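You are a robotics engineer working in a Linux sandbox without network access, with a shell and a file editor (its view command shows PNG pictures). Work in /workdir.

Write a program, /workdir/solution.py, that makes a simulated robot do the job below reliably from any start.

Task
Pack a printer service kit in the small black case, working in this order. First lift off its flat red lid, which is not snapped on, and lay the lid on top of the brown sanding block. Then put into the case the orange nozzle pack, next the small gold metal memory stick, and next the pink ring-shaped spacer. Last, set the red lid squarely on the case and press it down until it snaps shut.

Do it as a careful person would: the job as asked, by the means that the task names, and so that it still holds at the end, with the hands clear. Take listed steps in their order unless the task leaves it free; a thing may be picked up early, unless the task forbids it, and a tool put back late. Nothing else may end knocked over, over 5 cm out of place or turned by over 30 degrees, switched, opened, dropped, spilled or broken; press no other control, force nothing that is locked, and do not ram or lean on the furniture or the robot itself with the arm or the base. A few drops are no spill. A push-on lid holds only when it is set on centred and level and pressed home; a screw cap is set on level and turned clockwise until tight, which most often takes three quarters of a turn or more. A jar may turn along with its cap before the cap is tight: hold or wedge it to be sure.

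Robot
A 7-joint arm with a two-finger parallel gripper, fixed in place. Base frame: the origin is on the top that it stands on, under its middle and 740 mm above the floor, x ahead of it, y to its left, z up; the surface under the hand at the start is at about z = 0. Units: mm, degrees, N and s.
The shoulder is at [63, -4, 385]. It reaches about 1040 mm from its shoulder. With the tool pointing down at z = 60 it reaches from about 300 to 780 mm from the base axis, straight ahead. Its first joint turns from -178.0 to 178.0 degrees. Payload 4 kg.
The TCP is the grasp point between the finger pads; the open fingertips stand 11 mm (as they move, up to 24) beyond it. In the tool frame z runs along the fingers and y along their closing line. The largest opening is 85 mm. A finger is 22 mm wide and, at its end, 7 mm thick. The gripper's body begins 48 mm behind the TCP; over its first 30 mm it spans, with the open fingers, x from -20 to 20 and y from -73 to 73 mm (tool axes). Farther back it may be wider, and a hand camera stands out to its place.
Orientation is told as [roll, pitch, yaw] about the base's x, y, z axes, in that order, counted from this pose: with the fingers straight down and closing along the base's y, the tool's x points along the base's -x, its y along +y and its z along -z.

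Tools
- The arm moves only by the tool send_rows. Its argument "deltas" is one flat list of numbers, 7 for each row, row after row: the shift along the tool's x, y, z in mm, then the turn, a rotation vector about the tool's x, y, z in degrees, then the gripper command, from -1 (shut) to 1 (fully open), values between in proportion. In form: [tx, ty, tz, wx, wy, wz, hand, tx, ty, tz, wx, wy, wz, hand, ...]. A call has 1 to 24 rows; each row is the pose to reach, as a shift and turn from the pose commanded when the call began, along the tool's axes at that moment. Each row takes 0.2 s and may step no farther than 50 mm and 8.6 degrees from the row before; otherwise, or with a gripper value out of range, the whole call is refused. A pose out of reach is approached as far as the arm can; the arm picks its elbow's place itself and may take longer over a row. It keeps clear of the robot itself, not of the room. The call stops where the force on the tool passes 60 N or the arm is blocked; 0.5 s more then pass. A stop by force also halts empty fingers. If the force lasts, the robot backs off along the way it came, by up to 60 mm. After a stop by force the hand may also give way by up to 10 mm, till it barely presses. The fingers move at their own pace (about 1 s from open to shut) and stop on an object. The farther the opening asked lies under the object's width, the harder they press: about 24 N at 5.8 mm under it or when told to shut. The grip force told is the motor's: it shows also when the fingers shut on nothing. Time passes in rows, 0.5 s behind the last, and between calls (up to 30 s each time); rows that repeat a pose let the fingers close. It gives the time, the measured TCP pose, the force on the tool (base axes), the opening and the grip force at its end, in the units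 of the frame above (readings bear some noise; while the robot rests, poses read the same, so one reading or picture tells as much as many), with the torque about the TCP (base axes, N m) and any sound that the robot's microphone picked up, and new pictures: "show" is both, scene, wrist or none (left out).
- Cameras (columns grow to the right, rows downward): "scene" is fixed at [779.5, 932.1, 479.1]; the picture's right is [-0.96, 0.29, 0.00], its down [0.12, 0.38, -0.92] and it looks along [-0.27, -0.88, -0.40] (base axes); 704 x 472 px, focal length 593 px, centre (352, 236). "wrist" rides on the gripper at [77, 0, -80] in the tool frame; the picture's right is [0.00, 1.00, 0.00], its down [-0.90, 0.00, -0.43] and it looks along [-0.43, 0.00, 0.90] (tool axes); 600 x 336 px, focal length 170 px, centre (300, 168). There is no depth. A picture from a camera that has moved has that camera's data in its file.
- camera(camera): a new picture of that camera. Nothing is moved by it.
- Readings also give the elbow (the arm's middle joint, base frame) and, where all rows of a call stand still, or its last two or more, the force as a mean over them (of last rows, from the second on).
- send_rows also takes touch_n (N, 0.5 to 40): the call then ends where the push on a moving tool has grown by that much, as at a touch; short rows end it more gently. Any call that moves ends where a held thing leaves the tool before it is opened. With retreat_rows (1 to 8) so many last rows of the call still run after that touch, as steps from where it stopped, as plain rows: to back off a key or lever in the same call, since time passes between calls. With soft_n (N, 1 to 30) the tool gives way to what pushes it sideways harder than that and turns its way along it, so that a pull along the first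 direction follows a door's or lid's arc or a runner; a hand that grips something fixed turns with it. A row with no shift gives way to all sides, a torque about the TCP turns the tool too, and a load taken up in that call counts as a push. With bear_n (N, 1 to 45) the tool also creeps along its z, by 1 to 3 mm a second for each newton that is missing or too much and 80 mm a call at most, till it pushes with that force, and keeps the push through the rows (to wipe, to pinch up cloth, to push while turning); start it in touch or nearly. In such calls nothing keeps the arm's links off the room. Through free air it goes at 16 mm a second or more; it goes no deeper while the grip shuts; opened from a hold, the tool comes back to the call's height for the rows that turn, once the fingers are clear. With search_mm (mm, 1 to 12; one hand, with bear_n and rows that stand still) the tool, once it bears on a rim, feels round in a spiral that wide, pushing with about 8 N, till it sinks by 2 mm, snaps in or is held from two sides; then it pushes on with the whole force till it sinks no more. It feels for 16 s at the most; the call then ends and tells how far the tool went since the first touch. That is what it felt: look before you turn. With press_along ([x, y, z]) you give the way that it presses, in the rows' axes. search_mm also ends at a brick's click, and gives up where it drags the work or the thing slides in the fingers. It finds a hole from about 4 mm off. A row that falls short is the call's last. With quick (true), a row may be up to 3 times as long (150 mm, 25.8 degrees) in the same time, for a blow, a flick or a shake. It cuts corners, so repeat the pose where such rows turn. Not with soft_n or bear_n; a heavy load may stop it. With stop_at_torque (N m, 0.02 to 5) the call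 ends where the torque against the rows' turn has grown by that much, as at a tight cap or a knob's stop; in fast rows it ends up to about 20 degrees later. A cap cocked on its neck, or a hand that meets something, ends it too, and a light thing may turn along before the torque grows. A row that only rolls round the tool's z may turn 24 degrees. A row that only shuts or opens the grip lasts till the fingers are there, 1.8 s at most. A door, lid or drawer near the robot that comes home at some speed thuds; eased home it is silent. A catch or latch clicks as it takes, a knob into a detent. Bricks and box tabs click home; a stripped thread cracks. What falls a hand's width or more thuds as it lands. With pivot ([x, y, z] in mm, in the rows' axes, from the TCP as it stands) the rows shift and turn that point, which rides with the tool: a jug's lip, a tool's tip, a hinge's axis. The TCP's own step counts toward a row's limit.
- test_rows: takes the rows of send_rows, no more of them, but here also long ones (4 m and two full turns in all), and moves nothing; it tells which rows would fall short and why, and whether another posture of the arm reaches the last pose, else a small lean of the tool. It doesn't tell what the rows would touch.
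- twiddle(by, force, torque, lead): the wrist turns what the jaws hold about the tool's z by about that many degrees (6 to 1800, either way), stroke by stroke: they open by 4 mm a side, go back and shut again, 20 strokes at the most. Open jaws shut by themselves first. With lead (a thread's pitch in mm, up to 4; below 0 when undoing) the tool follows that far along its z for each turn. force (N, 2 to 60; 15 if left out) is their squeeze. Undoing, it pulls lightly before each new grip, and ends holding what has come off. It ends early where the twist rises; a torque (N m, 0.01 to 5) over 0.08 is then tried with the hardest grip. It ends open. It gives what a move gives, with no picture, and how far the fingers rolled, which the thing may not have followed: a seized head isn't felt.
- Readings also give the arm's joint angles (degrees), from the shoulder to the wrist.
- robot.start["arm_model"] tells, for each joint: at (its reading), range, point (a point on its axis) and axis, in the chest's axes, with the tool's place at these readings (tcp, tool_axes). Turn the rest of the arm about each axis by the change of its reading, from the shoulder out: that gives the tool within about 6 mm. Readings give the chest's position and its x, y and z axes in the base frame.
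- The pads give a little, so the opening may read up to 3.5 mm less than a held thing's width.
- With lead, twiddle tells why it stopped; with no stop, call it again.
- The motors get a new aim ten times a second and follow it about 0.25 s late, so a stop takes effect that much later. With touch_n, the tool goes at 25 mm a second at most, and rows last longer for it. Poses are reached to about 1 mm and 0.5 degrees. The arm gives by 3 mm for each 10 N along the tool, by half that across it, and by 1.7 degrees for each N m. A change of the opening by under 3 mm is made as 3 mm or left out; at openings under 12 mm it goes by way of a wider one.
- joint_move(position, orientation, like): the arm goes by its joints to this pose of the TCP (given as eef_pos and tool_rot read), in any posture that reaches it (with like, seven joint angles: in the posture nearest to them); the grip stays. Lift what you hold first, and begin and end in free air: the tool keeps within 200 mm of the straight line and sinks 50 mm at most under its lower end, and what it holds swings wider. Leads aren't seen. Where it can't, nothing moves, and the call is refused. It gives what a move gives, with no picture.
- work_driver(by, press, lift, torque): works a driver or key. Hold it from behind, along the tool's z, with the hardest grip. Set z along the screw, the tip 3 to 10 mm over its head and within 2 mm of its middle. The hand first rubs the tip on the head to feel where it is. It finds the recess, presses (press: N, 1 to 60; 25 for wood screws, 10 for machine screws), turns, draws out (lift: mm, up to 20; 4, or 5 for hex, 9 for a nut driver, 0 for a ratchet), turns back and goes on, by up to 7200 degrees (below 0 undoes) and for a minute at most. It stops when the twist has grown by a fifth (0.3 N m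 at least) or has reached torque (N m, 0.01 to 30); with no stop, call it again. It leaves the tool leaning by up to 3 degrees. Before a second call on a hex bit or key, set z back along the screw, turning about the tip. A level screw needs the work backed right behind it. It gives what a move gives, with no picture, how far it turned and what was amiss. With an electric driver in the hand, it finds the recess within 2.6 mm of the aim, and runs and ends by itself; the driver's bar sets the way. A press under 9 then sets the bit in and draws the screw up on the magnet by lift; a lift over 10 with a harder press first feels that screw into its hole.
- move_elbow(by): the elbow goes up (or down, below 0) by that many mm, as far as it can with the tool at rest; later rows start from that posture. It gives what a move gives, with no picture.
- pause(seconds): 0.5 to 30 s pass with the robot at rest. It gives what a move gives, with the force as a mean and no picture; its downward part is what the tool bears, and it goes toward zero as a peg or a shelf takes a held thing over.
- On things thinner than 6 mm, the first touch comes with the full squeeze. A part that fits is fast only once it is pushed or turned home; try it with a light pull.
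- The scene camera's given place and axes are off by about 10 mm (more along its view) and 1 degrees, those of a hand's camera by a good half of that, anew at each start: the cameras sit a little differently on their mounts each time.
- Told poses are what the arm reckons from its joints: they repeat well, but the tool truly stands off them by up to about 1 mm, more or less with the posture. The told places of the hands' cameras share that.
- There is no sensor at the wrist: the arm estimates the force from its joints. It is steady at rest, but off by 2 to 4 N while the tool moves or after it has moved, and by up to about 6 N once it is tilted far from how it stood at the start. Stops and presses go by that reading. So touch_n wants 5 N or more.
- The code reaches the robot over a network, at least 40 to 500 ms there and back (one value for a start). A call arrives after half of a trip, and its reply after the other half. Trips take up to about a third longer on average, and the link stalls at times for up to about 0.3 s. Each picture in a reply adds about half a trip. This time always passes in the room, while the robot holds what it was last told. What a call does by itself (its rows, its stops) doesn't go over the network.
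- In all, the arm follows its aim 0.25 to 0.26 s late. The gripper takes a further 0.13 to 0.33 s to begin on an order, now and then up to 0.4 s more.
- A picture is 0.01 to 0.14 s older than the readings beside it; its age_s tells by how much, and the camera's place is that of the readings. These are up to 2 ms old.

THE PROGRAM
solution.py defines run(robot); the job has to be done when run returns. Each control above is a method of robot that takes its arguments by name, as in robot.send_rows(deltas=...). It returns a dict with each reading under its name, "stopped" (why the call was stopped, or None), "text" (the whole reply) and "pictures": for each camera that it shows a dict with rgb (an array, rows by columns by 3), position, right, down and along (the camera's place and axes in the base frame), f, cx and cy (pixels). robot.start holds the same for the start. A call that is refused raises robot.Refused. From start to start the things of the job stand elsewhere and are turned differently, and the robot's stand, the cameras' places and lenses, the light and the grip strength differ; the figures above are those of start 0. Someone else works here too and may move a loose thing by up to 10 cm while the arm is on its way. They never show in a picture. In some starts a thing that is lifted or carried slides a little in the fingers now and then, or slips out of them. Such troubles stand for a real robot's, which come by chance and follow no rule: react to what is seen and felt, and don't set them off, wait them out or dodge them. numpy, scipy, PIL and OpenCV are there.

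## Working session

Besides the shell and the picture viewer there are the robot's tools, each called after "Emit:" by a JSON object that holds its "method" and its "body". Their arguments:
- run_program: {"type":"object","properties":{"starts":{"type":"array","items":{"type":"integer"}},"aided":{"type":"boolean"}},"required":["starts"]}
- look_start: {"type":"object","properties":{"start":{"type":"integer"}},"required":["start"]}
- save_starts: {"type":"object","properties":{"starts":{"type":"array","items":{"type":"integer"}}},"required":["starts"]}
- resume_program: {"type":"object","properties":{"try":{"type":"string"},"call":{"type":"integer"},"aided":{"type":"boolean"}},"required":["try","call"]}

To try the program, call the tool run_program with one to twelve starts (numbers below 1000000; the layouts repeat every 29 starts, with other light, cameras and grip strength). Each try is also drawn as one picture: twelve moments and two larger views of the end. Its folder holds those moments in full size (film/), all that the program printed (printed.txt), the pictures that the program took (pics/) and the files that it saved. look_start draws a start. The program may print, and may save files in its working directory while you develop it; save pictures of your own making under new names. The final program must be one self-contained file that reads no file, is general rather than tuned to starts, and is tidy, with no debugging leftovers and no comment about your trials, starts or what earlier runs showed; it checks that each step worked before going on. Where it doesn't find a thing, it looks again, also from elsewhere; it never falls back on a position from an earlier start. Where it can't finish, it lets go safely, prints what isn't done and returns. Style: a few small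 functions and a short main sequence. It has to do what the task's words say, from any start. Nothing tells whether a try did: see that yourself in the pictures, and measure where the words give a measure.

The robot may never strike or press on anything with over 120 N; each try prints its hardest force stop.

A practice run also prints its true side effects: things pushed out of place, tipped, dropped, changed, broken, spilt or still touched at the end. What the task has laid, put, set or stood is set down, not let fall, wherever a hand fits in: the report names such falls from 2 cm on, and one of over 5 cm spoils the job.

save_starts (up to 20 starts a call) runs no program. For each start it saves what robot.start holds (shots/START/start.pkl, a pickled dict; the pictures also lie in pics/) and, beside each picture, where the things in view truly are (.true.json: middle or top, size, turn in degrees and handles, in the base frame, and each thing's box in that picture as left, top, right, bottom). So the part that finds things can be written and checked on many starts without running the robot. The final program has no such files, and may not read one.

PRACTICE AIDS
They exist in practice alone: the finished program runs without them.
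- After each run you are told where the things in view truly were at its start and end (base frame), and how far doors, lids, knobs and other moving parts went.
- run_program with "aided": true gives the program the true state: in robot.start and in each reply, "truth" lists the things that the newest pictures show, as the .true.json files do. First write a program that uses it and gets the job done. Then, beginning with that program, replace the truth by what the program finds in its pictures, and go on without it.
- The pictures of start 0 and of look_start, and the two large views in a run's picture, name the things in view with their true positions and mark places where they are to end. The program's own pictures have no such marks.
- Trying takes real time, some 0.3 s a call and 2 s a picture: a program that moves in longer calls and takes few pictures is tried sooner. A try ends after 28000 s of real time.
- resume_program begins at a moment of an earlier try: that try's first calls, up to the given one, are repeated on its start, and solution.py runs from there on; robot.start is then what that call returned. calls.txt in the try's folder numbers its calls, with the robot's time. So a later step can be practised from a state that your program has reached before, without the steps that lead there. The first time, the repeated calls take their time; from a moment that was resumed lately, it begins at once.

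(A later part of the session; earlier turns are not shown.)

```bash
cd /workdir; ls; wc -l src/*; cat build.sh; cat src/a_head.py
```

```text
__pycache__
build.sh
dev
old
pics
runs
shots
solution.py
src
start0
  255 src/a_head.py
  204 src/b_see.py
  168 src/c_bench.py
  127 src/d_plan.py
  190 src/e_job.py
  944 total
#!/bin/sh
cd /workdir; cat src/a_head.py src/b_see.py src/c_bench.py src/d_plan.py src/e_job.py > solution.py
[ "$1" = final ] || cat dev/debug.py >> solution.py
python3 -m py_compile solution.py && wc -l solution.py
"""Pack the printer service kit in the black case and snap its red lid shut.

Poses are 4x4 matrices in the base frame (mm). A thing's pose is that of its middle, with x along
its length. Things are found by their colours and measured by fitting their outlines to the edges
in the hand camera's pictures.
"""
from dataclasses import dataclass
from itertools import product

import cv2
import numpy as np
from numpy.linalg import inv, norm
from scipy.optimize import least_squares
from scipy.spatial.transform import Rotation

# A thing can lie on those listed before it.
SIZE = {"case": (110, 60, 60), "block": (110, 62, 30), "lid": (112, 62, 12),
        "pack": (80, 40, 18), "stick": (50, 16, 6), "spacer": (22, 22, 20)}
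ROUNDING = {"case": (4, 2), "block": (4, 4), "lid": (3.5, 3.5),       # radii of corners and of edges
            "pack": (1, 0.8), "stick": (8, 0.8), "spacer": (11, 1)}
WALL, FLOOR, RIM = 3, 4, 60     # of the case
PLUG = 13.5                     # length of the stick's plug
PACK_PITCH = 52                 # the fingers don't fit in beside the pack, so it goes in nose first

SHOULDER, UPPER_ARM, FOREARM, HAND = (60, 0, 385), 421, 314, 310
OPEN = 85
CLEAR = 85                      # hand and load travel above this height
TOUCH = 6                       # N

FAINT = 0.03                    # edges weaker than this are noise or shadows
SAMPLES = 60                    # points on an outline
LIKELY, SURE, CERTAIN = 0.35, 0.5, 0.75     # scores of a fit
# How far a fit may shift (mm) and turn (degrees) a thing that lies flat, lies anyhow or is held.
FLAT, FREE, HELD = np.array([(30, 30, 0, 0, 0, 30), (30, 30, 10, 10, 10, 30), (2, 2, 0.3, 0.3, 0.3, 3)])


class Retry(Exception):
    """A step went wrong and has to be begun anew."""


class GiveUp(Exception):
    """The job can't be finished."""


# ---------------------------------------------------------------- geometry

def shift(x=0.0, y=0.0, z=0.0):
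    pose = np.eye(4)
    pose[:3, 3] = x, y, z
    return pose


def turn(x=0.0, y=0.0, z=0.0):
    """The turn by a rotation vector in degrees."""
    pose = np.eye(4)
    pose[:3, :3] = cv2.Rodrigues(np.radians([x, y, z]))[0]
    return pose


def nudge(numbers):
    return shift(*numbers[:3]) @ turn(*numbers[3:])


def apply(pose, points):
    return points @ pose[:3, :3].T + pose[:3, 3]


def wrap(angle, period=360):
    return (angle + period / 2) % period - period / 2


def bearing(vector):
    return np.degrees(np.arctan2(vector[1], vector[0]))


def rotation_vector(pose):
    return Rotation.from_matrix(pose[:3, :3]).as_rotvec(degrees=True)


def tilt_to(direction):
    """The rotation vector that tilts straight down to that direction."""
    axis = np.cross((0, 0, -1), direction)
    return axis / max(norm(axis), 1e-9) * np.degrees(np.arctan2(norm(axis), -direction[2]))


def close(a, b, distance, angle):
    return norm(a[:3, 3] - b[:3, 3]) < distance and norm(rotation_vector(inv(a) @ b)) < angle


def lowest(pose, size):
    return pose[2, 3] - np.abs(pose[2, :3]) @ size / 2


def highest(pose, size):
    return 2 * pose[2, 3] - lowest(pose, size)


def resting(name, pose, z):
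    return shift(z=z - lowest(pose, SIZE[name])) @ pose


def box(x, y, z):
    """A box, as pose and size, from its spans along the axes."""
    spans = np.array([x, y, z], float)
    return shift(*spans.mean(1)), np.abs(spans[:, 1] - spans[:, 0])


def moved(pose, boxes, margin=0):
    return [(pose @ place, np.add(size, 2 * margin)) for place, size in boxes]


def solid(name, pose):
    """The thing as boxes; the case is its four walls."""
    if name != "case":
        return [(pose, SIZE[name])]
    x, y, z = np.array(SIZE[name]) / 2
    return moved(pose, [box((side * x, side * (x - WALL)), (-y, y), (-z, z)) for side in (-1, 1)]
                 + [box((-x, x), (side * y, side * (y - WALL)), (-z, z)) for side in (-1, 1)])


def gap(boxes, others):
    """Least room between two sets of boxes, by separating axes; negative if they overlap."""
    (a, size_a), (b, size_b) = (map(np.array, zip(*group)) for group in (boxes, others))
    axes_a, axes_b = np.broadcast_arrays(a[:, None, :3, :3].swapaxes(2, 3), b[None, :, :3, :3].swapaxes(2, 3))
    crossed = np.cross(axes_a[:, :, :, None], axes_b[:, :, None]).reshape(len(a), len(b), 9, 3)
    axes = np.concatenate([axes_a, axes_b, crossed / np.maximum(norm(crossed, axis=3, keepdims=True), 1e-6)], 2)
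    between = np.abs(np.einsum("abki,abi->abk", axes, a[:, None, :3, 3] - b[None, :, :3, 3]))
    half_a = np.einsum("abkj,aj->abk", np.abs(axes @ axes_a.swapaxes(2, 3)), size_a / 2)
    half_b = np.einsum("abkj,bj->abk", np.abs(axes @ axes_b.swapaxes(2, 3)), size_b / 2)
    return np.where(norm(axes, axis=3) > 0.5, between - half_a - half_b, -np.inf).max(2).min()


# ---------------------------------------------------------------- the arm

def pointing_down(heading=0.0, lean=0.0):
    """Tool turn with the camera on the side of heading and the fingertips leaning that way."""
    return turn(z=heading) @ turn(y=-lean) @ turn(x=180)


def fingertip(opening):
    """How far the fingertips stand beyond the TCP; they swing on 57.5 mm links."""
    return np.sqrt(57.5 ** 2 - (opening / 2 - 5.5) ** 2) - 33


def hand_boxes(opening):
    """The hand in the tool frame: two fingertips, two fingers, two knuckles, links, wrist and camera."""
    tip, half, links = fingertip(opening), opening / 2, 62 + opening / 7
    fingers = [box((-wide, wide), (side * half, side * (half + thick)), (tip - end, tip - start))
               for wide, thick, start, end in ((11, 7, 0, 6.5), (11, 13.5, 6.5, 39), (20, 32, 39, 66))
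               for side in (-1, 1)]
    return fingers + [box((-20, 20), (-links, links), (-100, tip - 66)),
                      box((-58, 42), (-42, 42), (-300, -72)),
                      box((40, 100), (-20, 20), (-150, -68))]


def tool_at(joints):
    a, b, c, d, e, f, g = joints
    elbow = shift(*SHOULDER) @ turn(z=a) @ turn(y=b) @ turn(z=-c) @ shift(z=UPPER_ARM)
    return elbow @ turn(y=d) @ shift(z=FOREARM) @ turn(z=-e) @ turn(y=f) @ turn(z=180 - g) @ shift(z=HAND)


def posture(tool):
    """The joint angles for a tool pose, with the elbow straight up."""
    wrist = apply(tool, np.array([0, 0, -HAND])) - SHOULDER
    bend = np.arccos(np.clip((wrist @ wrist - UPPER_ARM ** 2 - FOREARM ** 2) / (2 * UPPER_ARM * FOREARM), -1, 1))
    pitch = np.arccos(wrist[2] / norm(wrist)) - np.arctan2(FOREARM * np.sin(bend), UPPER_ARM + FOREARM * np.cos(bend))
    swing, pitch, bend = bearing(wrist), np.degrees(pitch), np.degrees(bend)
    rest = turn(y=-pitch - bend) @ turn(z=-swing) @ tool
    side = wrap(bearing(rest[:, 2]), 180)
    rest = turn(z=-side) @ rest
    flex = np.degrees(np.arctan2(rest[0, 2], rest[2, 2]))
    return np.array([swing, pitch, 0, bend, -side, flex, wrap(180 - bearing((turn(y=-flex) @ rest)[:, 0]))])


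def strain(tool):
    """How near a tool pose takes the joints to their limits; infinite if it is out of reach."""
    bend, _, flex, roll = np.abs(posture(tool)[3:])
    if not 22 < bend < 142 or flex > 110 or roll > 160:
        return np.inf
    return (max(0, 42 - bend, bend - 136) / 7 + max(0, 12 - flex) / 12
            + roll / 200 + max(0, roll - 115) / 15)


class Arm:
    """Moves to poses in the base frame and keeps the newest readings."""

    def __init__(self, robot):
        self.robot = robot
        self.asked = OPEN       # the opening last asked for
        self.load = None        # name of the held thing and its pose in the tool frame
        self.taken_at = None
        self.snapped = False
        self.note(robot.start)

    def note(self, reply):
        """Keep the readings; True if something stopped the tool."""
        self.opening, self.joints = reply["grip_width"], np.array(reply["joint angles"])
        self.tool = shift(*reply["eef_pos"])
        self.tool[:3, :3] = Rotation.from_euler("xyz", reply["tool_rot"], degrees=True).as_matrix() * (-1, 1, -1)
        self.snapped |= "snap" in str(reply.get("heard"))
        if self.load and (self.opening < 5 or "left the tool" in str(reply["stopped"])):
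            name, self.load = self.load[0], None
            raise Retry(f"the {name} slipped out")
        return bool(reply["stopped"])

    def move(self, goal, step=20, rows=2, **options):
        """Go in a straight line; True if something stopped the tool."""
        change = inv(self.tool) @ goal
        numbers = np.r_[change[:3, 3], rotation_vector(change)]
        rows = int(np.clip(np.ceil(max(norm(numbers[:3]) / step, norm(numbers[3:]) / 5)), rows, 24))
        deltas = [[*numbers * (k + 1) / rows, 2 * self.asked / OPEN - 1] for k in range(rows)]
        return self.note(self.robot.send_rows(deltas=np.ravel(deltas).tolist(), **options))

    def feel(self, goal):
        """Move gently; True if the tool touched something on the way."""
        return self.move(goal, step=4, touch_n=TOUCH)

    def grip(self, opening):
        self.asked = min(opening, OPEN)
        self.move(self.tool)

    def headroom(self, tool):
        parts = hand_boxes(self.opening) + (solid(*self.load) if self.load else [])
        return min(lowest(*part) for part in moved(tool, parts)) - CLEAR

    def above(self, tool):
        """The pose straight over this one in which hand and load clear everything on the bench."""
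        return shift(z=max(0, -self.headroom(tool))) @ tool

    def rise(self, extra=0):
        goal = shift(z=extra) @ self.above(self.tool)
        if not close(self.tool, goal, 2, 1) and self.move(goal, step=15):
            raise Retry("the hand was stopped on its way up")

    def swing(self, tool, joints):
        angles = Rotation.from_matrix(tool[:3, :3] * (-1, 1, -1)).as_euler("xyz", degrees=True)
        if self.note(self.robot.joint_move(position=tool[:3, 3].tolist(), orientation=angles.tolist(),
                                           like=joints.tolist())):
            raise Retry("the hand was stopped on its way")

    def travel(self, goal):
        """Go over the things on the bench to the pose above goal, by the joints so that the elbow stays up."""
        goal = top = self.above(goal)
        self.rise()
        for _ in range(8):
            if min(self.headroom(tool_at(joints)) for joints in np.linspace(self.joints, posture(top), 15)) > -7:
                break
            self.rise(20)
            top = shift(z=20) @ top
        legs = 1 + int(np.abs(posture(top) - self.joints)[:6].max() // 45)
        for joints in np.linspace(self.joints, posture(top), legs + 1)[1:-1]:
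            self.swing(tool_at(joints), joints)
        self.swing(top, posture(top))
        if top is not goal:
            self.move(goal)
```

```bash
cd /workdir; cat src/b_see.py src/c_bench.py
```

```text
# ---------------------------------------------------------------- seeing

def hull_points(name):
    """Points that span the thing: a box with rounded corners and edges. The stick shows as its gold top alone."""
    (length, width, height), (corner, edge) = SIZE[name], ROUNDING[name]
    angles = np.radians(np.arange(7.5, 360, 15))
    ring = np.c_[np.cos(angles), np.sin(angles)]
    core = np.sign(ring) * (length / 2 - corner, width / 2 - corner)
    points = np.vstack([np.c_[core + (corner - edge + edge * np.cos(a)) * ring,
                              np.full(len(ring), side * (height / 2 - edge + edge * np.sin(a)))]
                        for side in (-1, 1) for a in np.radians([0, 30, 60, 90])])
    return points.clip((-length, -width, 0), (length / 2 - PLUG, width, height)) if name == "stick" else points


def top_points(name):
    """Points spread over the thing's top face."""
    low, high = HULL[name].min(0), HULL[name].max(0)
    return np.array([(low + high) / 2 + (high - low) * (share * np.cos(a), share * np.sin(a), 0.5)
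                     for share in (0.28, 0.4) for a in np.radians(range(0, 360, 24))])


HULL = {name: hull_points(name) for name in SIZE}
TOP = {name: top_points(name) for name in SIZE}


def unscreened(eye, points, boxes):
    """Which of the points can be seen from eye past the boxes."""
    seen = np.ones(len(points), bool)
    for pose, size in boxes:
        start = apply(inv(pose), eye)
        reach = (np.outer((-0.5, 0.5), size)[:, None] - start) / (apply(inv(pose), points) - start + 1e-9)
        seen &= np.maximum(reach.min(0).max(1), 0) > np.minimum(reach.max(0).min(1), 0.98)
    return seen


def sample(image, pixels):
    grid = pixels.reshape(-1, pixels.shape[-2], 2).astype(np.float32)
    return cv2.remap(image, grid, None, cv2.INTER_LINEAR).reshape(pixels.shape[:-1] + image.shape[2:])


def edge_map(rgb):
    """Squared colour gradient with its angle doubled, so that both polarities count alike."""
    channels = cv2.GaussianBlur(rgb, (0, 0), 0.7) @ np.float32([[0.6, 0.7, -1.5], [0.6, 0, 3], [0.6, -0.7, -1.5]])
    gradient = (cv2.Scharr(channels, -1, 1, 0) + 1j * cv2.Scharr(channels, -1, 0, 1)) / 32
    squared = (gradient ** 2).sum(2) / (cv2.GaussianBlur(rgb, (0, 0), 8).mean(2) + 40) ** 2
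    return np.dstack([squared.real, squared.imag]).astype(np.float32)


def colour_masks(rgb, smooth):
    """Where each thing's colours show. They are taken relative to the table's, which undoes the colour cast."""
    log = np.log(cv2.GaussianBlur(rgb, (0, 0), 0.8) + 8)
    tint = np.array([log[..., 0] - log[..., 1], log[..., 2] - log[..., 1], log.max(2)])
    tan = smooth & (abs(tint[0] - 0.22) < 0.17) & (abs(tint[1] + 0.18) < 0.18) & (tint[2] > 4.3)
    red, blue, light = tint - np.reshape(np.median(tint[:, tan], 1) if tan.any() else (0.16, -0.16, 5.1), (3, 1, 1))
    glare = (light > 0.12) & (abs(red + 0.15) < 0.1) & (red + blue < 0.03)
    return {"lid": (red > 0.35) & (blue < 0.12) & (blue > 0.1 - 0.45 * red),
            "case": light < -1.1,
            "block": (abs(red - 0.12) < 0.08) & (abs(blue + 0.27) < 0.11) & ~smooth,
            "pack": (red > 0.15) & (blue < 0.1 - 0.6 * red) & (light > -1) | (abs(red + 0.17) < 0.1) & (blue < -0.15) | glare,
            "stick": (abs(red + 0.07) < 0.13) & (abs(red + blue + 0.17) < 0.11) & (light > -0.9) | glare,
            "spacer": (red > 0.2) & (blue > 0.12),
            "table": smooth & (abs(red + blue) < 0.1) & (abs(red) < 0.15) & (light > -1.3)}


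class View:
    """A picture with its camera's pose; the parts that show the hand are blanked out."""

    def __init__(self, picture, mount=np.eye(4), hand=()):
        axes = np.array([picture["right"], picture["down"], picture["along"]]).T
        self.camera = shift(*picture["position"]) @ turn(*Rotation.from_matrix(axes).as_rotvec(degrees=True)) @ mount
        self.f, self.centre = picture["f"], np.array([picture["cx"], picture["cy"]]) - 0.5
        rgb = picture["rgb"].astype(np.float32)
        grid = np.dstack(np.meshgrid(np.arange(0.5, rgb.shape[1], 2), np.arange(0.5, rgb.shape[0], 2)))
        far = self.camera[:3, 3] + 10 * self.rays(grid.reshape(-1, 2))
        clear = unscreened(self.camera[:3, 3], far, hand).reshape(grid.shape[:2]).astype(np.float32)
        self.clear = cv2.erode(cv2.resize(clear, rgb.shape[1::-1]), np.ones((5, 5)), borderValue=0)
        self.edges = edge_map(rgb) * self.clear[..., None]
        smooth = cv2.blur(norm(self.edges, axis=2), (5, 5)) < FAINT ** 2
        self.masks = {name: mask * self.clear for name, mask in colour_masks(rgb, smooth).items()}

    def rays(self, pixels):
        return np.c_[pixels - self.centre, np.full(len(pixels), self.f)] @ self.camera[:3, :3].T

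    def project(self, points, mount=np.eye(4)):
        local = apply(inv(self.camera @ mount), points)
        return self.centre + self.f * local[..., :2] / np.maximum(local[..., 2:], 1)

    def sees(self, points, screens):
        return (sample(self.clear, self.project(points)) > 0.9) & unscreened(self.camera[:3, 3], points, screens)

    def outline(self, name, pose, count):
        """Points of the thing that lie on its outline, and the outline's outward normals in the picture."""
        points = HULL[name]
        pixels = self.project(apply(pose, points))
        first = cv2.convexHull(pixels.astype(np.float32), returnPoints=False)[:, 0]
        second = np.roll(first, -1)
        sides = pixels[second] - pixels[first]
        lengths = norm(sides, axis=1)
        marks = (np.arange(count) + 0.5) / count * lengths.sum()
        k = np.searchsorted(lengths.cumsum(), marks)
        back = ((lengths.cumsum()[k] - marks) / lengths[k])[:, None]
        return points[second[k]] * (1 - back) + points[first[k]] * back, sides[k, ::-1] * (1, -1) / lengths[k, None]

    def contrast(self, pixels, normals):
        """Strength of the edges that run across the normals."""
        edges, (x, y) = sample(self.edges, pixels), normals.T
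        return np.sqrt(np.maximum(edges[..., 0] * (x * x - y * y) + edges[..., 1] * 2 * x * y, 0))

    def match(self, name, pose, reach, screens=()):
        """Visible outline points and normals, where along these the nearest clear edge is, and how clear."""
        points, normals = self.outline(name, pose, SAMPLES)
        pixels = self.project(apply(pose, points))
        steps = np.arange(-reach - 1, reach + 1.1, 0.5)
        profile = self.contrast(pixels + steps[:, None, None] * normals, normals)
        peaks = (profile * (profile >= np.maximum(np.roll(profile, 1, 0), np.roll(profile, -1, 0))))[2:-2]
        k, i = (peaks * np.exp(-(steps[2:-2, None] / reach) ** 2)).argmax(0), np.arange(SAMPLES)
        left, top, right = profile[k, i], profile[k + 2, i], profile[k + 4, i]
        offsets = steps[k + 2] + np.clip((right - left) / np.maximum(4 * top - 2 * left - 2 * right, 1e-6), -0.5, 0.5)
        clear = peaks[k, i] ** 2 / (peaks[k, i] ** 2 + FAINT ** 2)
        seen = self.sees(apply(pose, points), screens)
        return points[seen], normals[seen], ((pixels * normals).sum(1) + offsets)[seen], clear[seen]

    def misfit(self, matches, pose, mount=np.eye(4)):
        points, normals, edges, clear = matches
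        return clear * ((self.project(apply(pose, points), mount) * normals).sum(1) - edges)


def scan(view, name, pose, frame, span, angles):
    """The best of a grid of poses: the thing slid in the frame's xy plane and turned about its z."""
    grid = np.linspace(-span, span, 15)
    slides = np.array(list(product(grid, grid))) @ frame[:3, :2].T
    best = -np.inf, pose
    for angle in angles:
        turned = frame @ turn(z=angle) @ inv(frame) @ pose
        points, normals = view.outline(name, turned, 32)
        rim, top = (view.project(apply(turned, p) + slides[:, None]) for p in (points, TOP[name]))
        contrast = view.contrast(rim, normals)
        on_rim = contrast / (contrast + 2 * FAINT) - sample(view.masks[name], rim + 3 * normals) / 2
        on_top = sample(view.masks[name], top)
        score = (on_rim - sample(view.clear, rim) / 2).mean(1) + (on_top - sample(view.clear, top) / 2).mean(1) / 2
        if score.max() > best[0]:
            best = score.max(), shift(*slides[score.argmax()]) @ turned
    return best[1]


@dataclass
class Fit:
    pose: np.ndarray
    score: float        # from 0 to 1
    bare: float         # share of bare table round it


def judge(view, name, pose, screens):
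    """A good fit has edges all round its outline, and the thing's colours inside it but not outside."""
    matches = points, normals, _, clear = view.match(name, pose, 1.5, screens)
    top = apply(pose, TOP[name])
    inside = sample(view.masks[name], view.project(top))[view.sees(top, screens)]
    if len(points) < SAMPLES / 4 or not len(inside):
        return Fit(pose, 0, 0)
    support = clear / (1 + (view.misfit(matches, pose) / np.maximum(clear, 1e-6)) ** 4)
    weakest = np.convolve(np.r_[support, support], np.ones(9) / 9, "valid").min()
    rim = view.project(apply(pose, points))
    score = ((0.7 * support.mean() + 0.3 * weakest) * min(1, inside.mean() / 0.4) * min(1, 2 * len(points) / SAMPLES)
             * np.sqrt(1 - sample(view.masks[name], rim + 3 * normals).mean()))
    return Fit(pose, score, sample(view.masks["table"], rim + 7 * normals).mean())


def refine(view, name, pose, frame, play, screens=()):
    """Fit the outline to the nearest edges; play is how far the pose may give, in the frame's axes."""
    def posed(numbers):
        return frame @ nudge(numbers * play) @ inv(frame) @ pose

    numbers = np.zeros(6)
    for reach in (4, 2.5, 1.5):
        matches = view.match(name, posed(numbers), reach, screens)
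        numbers = least_squares(lambda x: np.r_[view.misfit(matches, posed(x)), x], numbers,
                                loss="soft_l1", f_scale=0.4, ftol=1e-3).x
    return judge(view, name, posed(numbers), screens)


def settle(view, name, pose, screens):
    """The best fit near a pose, with the thing at the same height unless it clearly lies otherwise."""
    frame = shift(*pose[:3, 3])
    pose = scan(view, name, pose, frame, 2 + SIZE[name][0] / 16, range(-8, 9, 2))
    flat = refine(view, name, pose, frame, FLAT, screens)
    if name in ("lid", "pack") and 0.2 < flat.score < CERTAIN:
        free = refine(view, name, refine(view, name, flat.pose, frame, FREE, screens).pose, frame, FREE, screens)
        if free.score > CERTAIN > flat.score + 0.1:
            return free
    return flat


def patches(view, name, z):
    """Places at that height where a patch of the thing's colours has about its size."""
    mask = cv2.morphologyEx(view.masks[name].astype(np.uint8), cv2.MORPH_CLOSE, np.ones((3, 3)))
    _, _, stats, middles = cv2.connectedComponentsWithStats(cv2.morphologyEx(mask, cv2.MORPH_OPEN, np.ones((2, 2))))
    for area, ray in zip(stats[1:, 4], view.rays(middles[1:])):
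        place = view.camera[:3, 3] + ray * (z - view.camera[2, 3]) / min(ray[2], -1)
        square = view.project(place + np.array([(0, 0, 0), (1, 0, 0), (0, 1, 0)]))
        share = area / max(abs(np.linalg.det(square[1:] - square[0])), 1e-9) / np.prod(SIZE[name][:2])
        if area > 8 and 0.15 < share < 6 and 150 < norm(place[:2]) < 1100:
            yield place


# ---------------------------------------------------------------- keeping track of the things

class Bench:
    """Looks for the things and remembers where they were last seen."""

    def __init__(self, arm):
        self.arm = arm
        self.home = arm.tool[:3, 3].copy()      # the hand starts over the open part of the bench
        self.mount = np.eye(4)                  # how the hand camera stands off its told place
        self.poses = {}
        self.tried = []                         # grips that were used before

    def look(self):
        hand = moved(self.arm.tool, hand_boxes(self.arm.opening)[:7], 1)
        self.view = View(self.arm.robot.camera(camera="wrist")["pictures"]["wrist"], self.mount, hand)

    def obstacles(self, *left_out):
        return [part for name, pose in self.poses.items() if name not in left_out for part in solid(name, pose)]

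    def screens(self, name):
        """The boxes that may hide the thing."""
        load = self.arm.load
        if load and load[0] != name:
            return self.obstacles(name, load[0]) + moved(self.arm.tool, solid(*load), 3)
        return self.obstacles(name)

    def supports(self, name, place=None):
        """The known things that this one could lie on, at that place or anywhere."""
        known = [other for other in list(SIZE)[:list(SIZE).index(name)] if other in self.poses]
        return [other for other in known if place is None
                or (np.abs(apply(inv(self.poses[other]), place[:3])) < np.array(SIZE[other]) / 2)[:2].all()]

    def under(self, name):
        return self.supports(name, self.poses[name][:, 3])

    def floors(self, name, place=None):
        """The heights that the thing could lie at."""
        if "case" not in self.poses and name == "lid":
            return {RIM + 1}
        supports = self.supports(name, place)
        heights = {round(highest(self.poses[other], SIZE[other])) for other in supports}
        if "case" in supports and name != "lid":
            heights.add(FLOOR)
        return heights | ({0} if place is None or not supports else set())

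    def sightings(self, view, name, near=None):
        """Fits for all patches of the thing's colours."""
        for z in self.floors(name):
            for place in patches(view, name, z + SIZE[name][2]):
                if z in self.floors(name, place) and (near is None or norm((place - near[:3, 3])[:2]) < 170):
                    for roll in (0, 90) if name == "spacer" else (0,):
                        pose = resting(name, shift(*place) @ turn(x=roll), z)
                        pose = scan(view, name, pose, shift(*place), 0.35 * SIZE[name][0], range(0, 360, 10))
                        yield settle(view, name, pose, self.screens(name))

    def best_fit(self, name, near):
        """The thing in the newest picture, at that pose or not far from it."""
        fit = settle(self.view, name, near, self.screens(name))
        if fit.score > CERTAIN:
            return fit
        return max([fit, *self.sightings(self.view, name, near)], key=lambda other: other.score + 0.1 * (other is fit))

    def remember(self, name, pose):
        """Note a new pose, and take along what lies on the thing."""
        if name in self.poses and name in ("case", "block"):
            pose = pose @ turn(z=0 if pose[:, 0] @ self.poses[name][:, 0] > 0 else 180)
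            for other in [other for other in self.poses if name in self.under(other)]:
                self.poses[other] = pose @ inv(self.poses[name]) @ self.poses[other]
        self.poses[name] = pose

    def spot(self, name):
        """True if the newest picture shows the thing, at or near its last place."""
        fit = self.best_fit(name, self.poses[name])
        if fit.score > SURE:
            self.remember(name, fit.pose)
        return fit.score > SURE

    def viewpoint(self, place, distance, roll=0):
        """A tool pose that points at the place from the open part of the bench, and past the load."""
        tilt = turn(*tilt_to(place - (*self.home[:2], 700)))
        poses = [shift(*place) @ tilt @ pointing_down(bearing(place) + roll * share, lean)
                 @ shift(y=100 * bool(self.arm.load), z=-distance) for lean in (0, 15, -15, 30) for share in (1, 0)]
        return next((pose for pose in poses if strain(self.arm.above(pose)) < np.inf), None)

    def confirm(self, name, pose, roll):
        """Go and see from nearer and nearer whether the thing is there."""
        for distance, needed in ((230, LIKELY), (120, SURE)):
            viewpoint = self.viewpoint(pose[:3, 3], distance, roll)
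            if viewpoint is None:
                return False
            self.arm.travel(viewpoint)
            self.look()
            fit = self.best_fit(name, pose)
            if fit.score < needed:
                return False
            pose = fit.pose
        self.remember(name, pose)
        return True

    def find(self, name):
        """Search the whole bench with both cameras, from more and more sides; True if the thing was found."""
        doubted = []

        def promise(fit):
            supported = self.supports(name, fit.pose[:, 3]) or name == "lid"
            doubts = sum(norm((place - fit.pose)[:2, 3]) < 60 for place in doubted)
            return fit.score * (1 if supported else min(1, 0.4 + 2 * fit.bare)) - 0.2 * doubts

        for swing, roll in ((None, 0), (0, 70), (25, 0), (-25, -70), (25, 70), (0, -70), (-25, 0)):
            if swing is not None:
                self.arm.travel(turn(z=bearing(self.home) + swing) @ shift(520, 0, 260) @ pointing_down(roll, 25 * (roll == 0)))
            self.look()
            scene = View(self.arm.robot.camera(camera="scene")["pictures"]["scene"])
            fits = [*self.sightings(self.view, name), *self.sightings(scene, name)]
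            if name in self.poses:
                fits.append(Fit(self.poses[name], 0.8, 1))
            for _ in range(2):
                fit = max(fits, key=promise, default=None)
                if fit and promise(fit) > LIKELY:
                    if self.confirm(name, fit.pose, roll):
                        return True
                    doubted.append(fit.pose)
        return False

    def locate(self, name):
        """Bring the thing's pose up to date, from the newest picture if that will do."""
        if not (name in self.poses and self.spot(name) or self.find(name)):
            raise GiveUp(f"the {name} can't be found")

    def check_load(self):
        """See whether the held thing has slid or turned between the fingers."""
        (name, held), tool = self.arm.load, self.arm.tool
        pads = tool @ shift(z=fingertip(self.arm.opening) - 6) @ turn(x=90)
        fit = refine(self.view, name, tool @ held, pads, HELD)
        if fit.score < CERTAIN and name in ("lid", "pack"):
            slid = refine(self.view, name, scan(self.view, name, tool @ held, pads, 18, range(-36, 37, 4)), pads, HELD)
            fit = slid if slid.score > fit.score + 0.1 else fit
        if fit.score > SURE:
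            self.arm.load = name, inv(tool) @ fit.pose

    def calibrate(self):
        """Work out how the hand camera really sits, from the lid as seen from several sides."""
        self.locate("lid")
        shots = []
        for roll, lean, distance in ((0, 25, 190), (100, 0, 130), (-100, 0, 130), (0, -10, 150), (0, 0, 70)):
            place = self.poses["lid"][:3, 3]
            tool = shift(*place) @ pointing_down(bearing(place) + roll, lean) @ shift(z=-distance)
            if strain(tool) < np.inf:
                self.arm.travel(tool)
                self.look()
                lid = self.best_fit("lid", self.poses["lid"]).pose
                lid = lid @ turn(z=0 if lid[:, 0] @ self.poses["lid"][:, 0] > 0 else 180)
                lid = refine(self.view, "lid", lid, shift(*place), FREE).pose
                shots.append((self.view, self.view.match("lid", lid, 1.5)))
        lid, play = shift(*place[:2], RIM + 7) @ turn(z=bearing(lid[:, 0])), np.r_[8, 8, 8, 1, 1, 1, FLAT]

        def misfits(numbers):
            mount, change = nudge((numbers * play)[:6]), nudge((numbers * play)[6:])
            return np.concatenate([view.misfit(matches, lid @ change, mount) for view, matches in shots] + [numbers])

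        result = least_squares(misfits, np.zeros(12), loss="soft_l1", f_scale=0.4)
        if np.percentile(np.abs(result.fun), 90) > 1.5:
            raise Retry("the views of the lid don't agree")
        self.mount = self.mount @ nudge((result.x * play)[:6])
        self.poses["lid"] = lid @ nudge((result.x * play)[6:])
        self.poses["case"] = resting("case", self.poses["lid"], 0)
```

```bash
cd /workdir; cat src/d_plan.py src/e_job.py; cat dev/debug.py dev/plan_test.py
```

```text
# ---------------------------------------------------------------- choosing grips and places

@dataclass
class Grip:
    thing: np.ndarray       # the thing's pose, its axes named to suit the grip
    tool: np.ndarray
    width: float            # between the fingers when they hold it
    opening: float          # to come down with
    cost: float


def grips_at(thing, tip, heading, lean, width, cost):
    """A wide and a narrow grip that end with the fingertips' middle at tip, in the thing's frame."""
    tool = thing @ shift(*tip) @ pointing_down(heading, lean) @ shift(z=-fingertip(width))
    return [Grip(thing, tool, width, min(OPEN, width + 20), cost), Grip(thing, tool, width, min(OPEN, width + 8), cost + 1)]


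def plain_grips(name, pose, headings, leans, offsets=(0,)):
    """Grips from above: across the thing at headings 0 and 180, else along it."""
    length, width, height = SIZE[name]
    for heading, lean, offset in product(headings, leans, offsets):
        lengthwise, slope = heading % 180 == 90, np.sin(np.radians(lean))
        if not (lengthwise and offset):
            tip = apply(turn(z=heading), np.array([offset + 8 * slope, 0, max(1, height - 13) - height / 2 + 11 * abs(slope)]))
            yield from grips_at(pose, tip, heading, lean, length if lengthwise else width,
                                2 * lengthwise + abs(offset) / 15 + abs(lean) / 25)


def tail_grips(pack):
    """Grips on the pack's tail that leave the fingertips just over the rim when its nose is on the case's floor."""
    length, width, height = SIZE["pack"]
    pitch = np.radians(PACK_PITCH)
    for yaw, lean, heading in product((0, 180), (50, 42, 34, 26, 18, 10, 0), (0, 180)):
        slope = np.radians(lean)
        up = 2.5 + 22 * np.sin(slope)           # the fingertips' front corner, from the pack's underside
        back = (RIM + 1.5 - FLOOR - up * np.cos(pitch)) / np.sin(pitch)
        tip = length / 2 - back - 11 * np.cos(slope), 0, up - 11 * np.sin(slope) - height / 2
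        yield from grips_at(pack @ turn(z=yaw), tip, heading, -lean if heading else lean, width, abs(lean - 42) / 12)


def grips_for(name, pose):
    if name == "lid":
        return plain_grips(name, pose, (0, 180), (0, -8, 8, -16, 16, 28), (0, -20, 20))
    if name == "pack":
        return tail_grips(pose)
    if name == "stick":
        return plain_grips(name, pose, (0, 90, 180, 270), (0, -15, 15, -26, 26), (0, -10, 10))
    standing = abs(pose[2, 2]) > 0.7            # on its side, the spacer is taken by its flat ends
    yaws = range(0, 180, 20) if standing else [bearing(pose[:, 2]) + 90]
    return (grip for yaw in yaws
            for grip in plain_grips(name, shift(*pose[:3, 3]) @ turn(z=yaw), (0, 180), (0, -12, 12, 24, 36)))


def places_for(bench, name, support):
    """Poses in which the thing may be set down, each with a cost."""
    base, (length, _, height) = bench.poses[support], SIZE[name]
    if support == "block":
        spots = [(shift(x, y) @ turn(z=yaw), np.hypot(x, y) / 5 + yaw % 180 / 60)
                 for x, y, yaw in product((0, -12, 12), (0, -7, 7, -14, 14), (0, 90, 180, 270))]
        z = SIZE["block"][2]
    elif name == "lid":
        spots, z = [(turn(z=yaw), 0) for yaw in (0, 180)], RIM
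    elif name == "pack":                        # its nose so far forward that it has room to settle flat
        pitch = np.radians(PACK_PITCH)
        x = SIZE["case"][0] / 2 - WALL - 4 - (length * np.cos(pitch) + height * np.sin(pitch)) / 2
        spots, z = [(turn(z=yaw) @ shift(x) @ turn(y=PACK_PITCH), 0) for yaw in (0, 180)], FLOOR
    else:                                       # on the pack, the stick on one half and the spacer on the other
        spots = [(shift(x, y) @ turn(z=yaw), (20 - abs(x)) / 5 + abs(y) / 5) for x, y, yaw
                 in product((-20, -17, -7, 7, 17, 20), (0, -5, 5, -10, 10), range(0, 360, 180 if name == "stick" else 90))]
        z = FLOOR + SIZE["pack"][2]
    return [(resting(name, base @ spot, z), cost) for spot, cost in spots]


def crowding(boxes, others):
    room = gap(boxes, others)
    return np.inf if room < -4 else max(0, 4 - room) ** 2 / 3 + 20 * (room < 1)


def taking_cost(bench, name, grip):
    hand = moved(grip.tool, hand_boxes(grip.opening))
    if min(lowest(*part) for part in hand[4:]) < 15:
        return np.inf
    repeats = sum(close(grip.tool, old.tool, 8, 15) and grip.opening == old.opening for old in bench.tried)
    return (grip.cost + strain(grip.tool) + strain(shift(z=CLEAR) @ grip.tool) + 2 * repeats
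            + crowding(moved(np.eye(4), hand, 1), bench.obstacles(name, *bench.under(name))))


def best_place(bench, name, places, held, width):
    """Cost, tool pose and resulting pose for the best way to set down a thing that is held so."""
    best = np.inf, None, None
    for place, cost in sorted(places, key=lambda option: option[1]):
        if cost >= best[0]:
            break
        z = lowest(place, SIZE[name])
        beside = bench.obstacles(name, *[other for other, pose in bench.poses.items()
                                         if highest(pose, SIZE[other]) < z + 2])
        options = [(place, cost)]
        if name in ("stick", "spacer"):         # these may also be set down on an edge, with the tool upright
            tilt = tilt_to((place @ inv(held))[:3, 2])
            tipped = shift(*place[:3, 3]) @ turn(*-tilt) @ shift(*-place[:3, 3]) @ place
            options.append((resting(name, tipped, z), cost + 0.2 + (norm(tilt) / 12) ** 2))
        for thing, total in options:
            tool = thing @ inv(held)
            total += strain(tool) + strain(shift(z=60) @ tool)
            if total < best[0]:
                total += crowding(moved(tool, hand_boxes(width + 5.5)), beside) + crowding(solid(name, thing), beside)
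            if total < best[0]:
                best = total, tool, resting(name, shift(*place[:3, 3]) @ turn(z=bearing(place[:, 0])), z)
    return best


def best_grip(bench, name, grips, places):
    """The grip that best allows both taking the thing and setting it down; None if there is none."""
    best, known = (np.inf, None), {}
    costs = [(taking_cost(bench, name, grip) - 0.7 * close(grip.tool, bench.arm.tool, 130, 12), grip) for grip in grips]
    for cost, grip in sorted(costs, key=lambda option: option[0]):
        if cost >= best[0]:
            break
        held = inv(grip.tool) @ grip.thing
        key = tuple(held.round(1).flat)
        if key not in known:
            known[key] = best_place(bench, name, places, held, grip.width)[0]
        if cost + known[key] < best[0]:
            best = cost + known[key], grip
    return best[1]


# ---------------------------------------------------------------- taking and setting down

def take(arm, bench, name, grips_for, places):
    """Take the thing with a grip that lets it be set down on one of the places; False if there is no such grip."""
    for attempt in range(5):
        grip = best_grip(bench, name, grips_for(name, bench.poses[name]), places)
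        if grip is None:
            return False
        arm.grip(grip.opening)
        hover = arm.above(shift(z=50) @ grip.tool)
        if attempt and close(arm.tool, hover, 15, 12):
            break
        arm.travel(hover)
        bench.look()
        bench.locate(name)
    else:
        raise Retry(f"the {name} doesn't stay put")
    bench.tried.append(grip)
    arm.move(hover)
    if arm.feel(grip.tool) and arm.tool[2, 3] > grip.tool[2, 3] + 7:
        raise Retry(f"the fingers met something beside the {name}")
    held = inv(arm.tool) @ grip.thing
    arm.grip(0)
    if abs(arm.opening - grip.width + 1) > 4:
        raise Retry(f"the fingers missed the {name}")
    arm.load, arm.taken_at = (name, shift(y=-held[1, 3]) @ held), arm.tool
    del bench.poses[name]
    arm.rise(10)
    return True


def lower(arm, goal):
    """Bring the load straight down, and let go only once it is felt to rest there."""
    arm.move(arm.above(goal))
    if not arm.feel(shift(z=-7) @ goal) or arm.tool[2, 3] > goal[2, 3] + 8:
        raise Retry(f"the {arm.load[0]} didn't come to rest where it should")
    arm.load = None
    arm.grip(arm.opening + 6)
    arm.move(arm.above(shift(z=55) @ arm.tool), step=10)


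def put_back(arm):
    arm.travel(arm.taken_at)
    arm.feel(shift(z=-7) @ arm.taken_at)
    arm.load = None
    arm.grip(arm.opening + 8)
    arm.rise(30)


def set_down(arm, bench, support):
    """Look at the load and its support from the side and from above, then set it down."""
    name = arm.load[0]
    for aside in (100, 0, 0, 0):
        _, goal, pose = best_place(bench, name, places_for(bench, name, support), arm.load[1], arm.opening)
        if goal is None:
            put_back(arm)
            raise Retry(f"the {name} can't be set down as it is held")
        if not aside and close(arm.tool, arm.above(goal), 10, 8):
            lower(arm, goal)
            bench.poses[name] = pose
            return
        views = [goal @ shift(y=side * aside) for side in (-1, 1)]
        arm.travel(min(views, key=lambda tool: strain(arm.above(tool)) + norm(tool[:2, 3] - bench.home[:2]) / 200))
        bench.look()
        bench.check_load()
        if not bench.spot(support) and (aside or name != "lid"):     # from above, the lid hides its support
            bench.locate(support)
    raise Retry(f"the {support} doesn't stay put")


def turn_round(arm, bench, name):
    """Turn a far thing on the spot, so that an end of it comes within reach."""
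    pose = bench.poses[name]
    places = [(pose @ turn(z=yaw), abs(wrap(bearing(pose[:, 0]) + yaw - bearing(pose[:, 3]), 180)) / 8)
              for yaw in (-60, -45, -30, 30, 45, 60)]
    if not take(arm, bench, name, lambda *thing: plain_grips(*thing, (0, 90, 180, 270), range(0, 51, 10)), places):
        raise GiveUp(f"the {name} is out of reach")
    _, goal, pose = best_place(bench, name, places, arm.load[1], arm.opening)
    if goal is None:
        return put_back(arm)
    arm.travel(goal)
    lower(arm, goal)
    bench.poses[name] = pose


# ---------------------------------------------------------------- the steps of the job

def survey(arm, bench):
    arm.travel(shift(*bench.home[:2], 260) @ pointing_down(bearing(bench.home), 10))
    bench.look()
    if "case" not in bench.poses:
        bench.calibrate()
    for name in SIZE:
        if name not in bench.poses:
            bench.locate(name)


def in_place(bench, name, support):
    pose = bench.poses[name]
    if name != "lid":
        return support in bench.under(name) and highest(pose, SIZE[name]) < RIM
    leeway = (3, 3) if support == "case" else (10, 15)
    return any(close(pose, place, *leeway) for place, _ in places_for(bench, name, support))


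def carry(arm, bench, name, support):
    if not arm.load:
        if name not in bench.poses:
            bench.locate(name)
        if name != "lid" and in_place(bench, name, support):
            return
        if not take(arm, bench, name, grips_for, places_for(bench, name, support)):
            turn_round(arm, bench, name)
            raise Retry(f"the {name} had to be turned first")
    set_down(arm, bench, support)
    bench.look()
    if name != "lid":
        bench.spot(support)
    bench.locate(name)
    if not (in_place(bench, name, support) or arm.snapped):
        raise Retry(f"the {name} isn't in its place")


def close_case(arm, bench):
    """Set the lid on and press its middle with the shut fingers, harder and harder until it is heard to snap."""
    if not arm.snapped:
        carry(arm, bench, "lid", "case")
    lid = bench.poses["lid"]
    tools = [lid @ shift(z=6) @ pointing_down(heading, lean) @ shift(z=-fingertip(0))
             for lean in (0, -10, 10) for heading in (0, 90, 180, 270)]
    tool = min(tools, key=lambda tool: strain(tool) + 100 * (1 + tool[2, 2]) - close(tool, arm.tool, 130, 45))
    arm.grip(0)
    arm.travel(shift(z=20) @ tool)
    if not arm.feel(shift(z=-5) @ tool):
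        raise Retry("the lid wasn't felt")
    for force in (20, 30, 40):
        arm.move(arm.tool, rows=6, bear_n=force)
        if arm.snapped:
            break
    arm.rise(80)
    arm.grip(OPEN)
    bench.look()
    bench.locate("lid")
    if not arm.snapped:
        raise Retry("the lid didn't snap shut")


def persist(arm, bench, step, *arguments):
    """Do a step, beginning it anew when it goes wrong."""
    for _ in range(9):
        try:
            arm.rise()
            return step(arm, bench, *arguments)
        except (Retry, arm.robot.Refused) as trouble:
            reason = trouble
            if not arm.load:
                arm.grip(arm.opening + 8)
    raise GiveUp(reason)


def stand_clear(arm):
    """Put back what is held and lift the hand away, as far as that can be done."""
    try:
        if arm.load:
            put_back(arm)
        arm.rise(80)
    except (Retry, arm.robot.Refused) as trouble:
        print(f"The hand couldn't be cleared: {trouble}.")


STEPS = [("find the things", survey),
         ("lay the lid on the sanding block", carry, "lid", "block"),
         ("put the nozzle pack into the case", carry, "pack", "case"),
         ("put the memory stick into the case", carry, "stick", "case"),
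         ("put the spacer into the case", carry, "spacer", "case"),
         ("snap the lid shut on the case", close_case)]


def run(robot):
    arm = Arm(robot)
    bench = Bench(arm)
    for number, (_, *step) in enumerate(STEPS):
        try:
            persist(arm, bench, *step)
        except GiveUp as reason:
            stand_clear(arm)
            print(f"Stopped: {reason}. Not done: {'; '.join(later[0] for later in STEPS[number:])}.")
            return


import pickle, traceback, time as _time
NAMES={'fuse case lid':'lid','fuse case':'case','sanding block':'block','nozzle pack':'pack','metal memory stick':'stick','pink printed spacer':'spacer'}
LOG=[]; EV=[]; ST={'t':0,'truth':{}}
def say(*a, show=True):
    s=f"{ST['t']:.0f} "+' '.join(str(x) for x in a); EV.append(s)
    if show: print(s)
class Guard:
    def __init__(s, robot, budget):
        s.robot, s.budget, s.start, s.Refused = robot, budget, robot.start, robot.Refused
    def __getattr__(s, name):
        def call(**kw):
            s.budget -= 1
            if s.budget < 0: raise SystemError('call budget')
            try: r = getattr(s.robot, name)(**kw)
            except s.Refused as e: say('REFUSED', name, str(e)[:150]); raise
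            ST['t'] = r.get('time', ST['t'])
            if name != 'camera': EV.append(f"{ST['t']:.0f} #{450-s.budget} {name} {r['eef_pos']} {np.round(r['joint angles']).astype(int).tolist()} w{r['grip_width']} F{r['ft_force']} {r['stopped']} {r.get('heard')}")
            if r.get('heard') and 'snap' not in str(r['heard']): say('heard', r['heard'])
            if 'out of reach' in r['text']: say('reach', r['text'].split('out of reach')[1][:80], r['joint angles'])
            if name == 'camera':
                seen = {NAMES[t['name']]: t for t in r.get('truth', []) if t['name'] in NAMES}; ST['truth'].update(seen); arm = ST['arm']; b = ST['bench']
                LOG.append(dict(tag=kw['camera'], t=ST['t'], pic=r['pictures'][kw['camera']], tool=arm.tool.copy(), opening=arm.opening, load=arm.load, seen=seen, truth=dict(ST['truth']), poses=dict(b.poses), mount=b.mount))
                EV.append(f"pic {len(LOG)-1} {kw['camera']}")
            return r
        return call
def wrapfn(owner, name, after):
    f = getattr(owner, name) if not isinstance(owner, dict) else owner[name]
    def g(*a, **k):
        r = f(*a, **k); after(r, *a, **k); return r
    if isinstance(owner, dict): owner[name] = g
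    else: setattr(owner, name, g)
def err(name, pose):
    t = LOG[-1]['seen'].get(name)
    return (pose[:3, 3] - t['centre']).round(1).tolist() if t else pose[:3, 3].round().tolist()
wrapfn(Bench, '__init__', lambda r, b, arm: ST.update(bench=b, arm=arm))
wrapfn(Bench, 'best_fit', lambda f, b, n, near: say('fit', n, round(f.score, 2), err(n, f.pose), 'moved', round(norm((f.pose - near)[:3, 3])), show=False))
wrapfn(Bench, 'confirm', lambda ok, b, n, p, roll: say('confirm', n, p[:3, 3].round(), ok, 'pic', len(LOG) - 1, show=not ok))
wrapfn(Bench, 'spot', lambda ok, b, n: ok or say('not spotted', n, 'pic', len(LOG) - 1, show=not (b.arm.load and b.arm.load[0] == 'lid')))
wrapfn(Bench, 'calibrate', lambda r, b: say('mount', b.mount[:3, 3].round(1), show=False))
wrapfn(Bench, 'check_load', lambda r, b: say('load', b.arm.load[0], b.arm.load[1][:3, 3].round(1), err(b.arm.load[0], b.arm.tool @ b.arm.load[1]), show=False))
wrapfn(globals(), 'best_grip', lambda g, b, n, *a: say('grip', n, g and (g.width, g.opening, round(g.cost, 1), g.tool[:3, 3].round(), round(norm(tilt_to(g.tool[:3, 2])))), show=False))
_ri = Retry.__init__
def _init(s, *a): say('RETRY', *a); _ri(s, *a)
Retry.__init__ = _init
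_run = run
def run(robot):
    t = _time.process_time()
    try: _run(Guard(robot, 450)); print('end', round(ST['t']), 'snapped', ST['arm'].snapped, 'cpu', round(_time.process_time() - t))
    except Exception: print(traceback.format_exc()[-700:])
    finally: pickle.dump(LOG, open('log.pkl', 'wb')); open('events.txt', 'w').write('\n'.join(EV))
import json,time,sys,types,pickle
exec(''.join(open(f'/workdir/src/{f}.py').read() for f in('a_head','b_see','c_bench','d_plan','e_job')))
NAMES={'fuse case lid':'lid','fuse case':'case','sanding block':'block','nozzle pack':'pack','metal memory stick':'stick','pink printed spacer':'spacer'}
for s in range(29):
    d=pickle.load(open(f'shots/{s}/start.pkl','rb')); arm=Arm(types.SimpleNamespace(start=d)); b=Bench(arm)
    if s<3: print((tool_at(arm.joints)-arm.tool).round(2)[:3].tolist(), (tool_at(posture(arm.tool))-arm.tool).round(2).max())
    for t in json.load(open(f'shots/{s}/pics/000_scene.true.json'))['things']:
        if t['name'] in NAMES: b.poses[NAMES[t['name']]]=shift(*t['centre'])@turn(z=t['yaw'])
    o=[];t0=time.time()
    for name,sup in (('lid','block'),('pack','case'),('stick','case'),('spacer','case'),('lid','case')):
        pl=places_for(b,name,sup); gr=best_grip(b,name,grips_for(name,b.poses[name]),pl)
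        if not gr: o.append(name+' NONE'); b.poses[name]=resting(name,b.poses['case'],4); continue
        held=inv(gr.tool)@gr.thing; c=taking_cost(b,name,gr)
        c2,tool,th=best_place(b,name,pl,held,gr.width)
        o.append(f"{name[:3]} {c:.0f}+{c2:.0f} w{gr.width}/{gr.opening} l{norm(tilt_to(gr.tool[:3,2])):.0f}>{norm(tilt_to(tool[:3,2])):.0f}"+(str((inv(b.poses['case'])@th)[:2,3].round().astype(int)) if name[0]=='s' else ''))
        b.poses[name]=th if name!='pack' else resting(name,b.poses['case'],4)
    print(s,'|'.join(o),f'{time.time()-t0:.0f}s')
```

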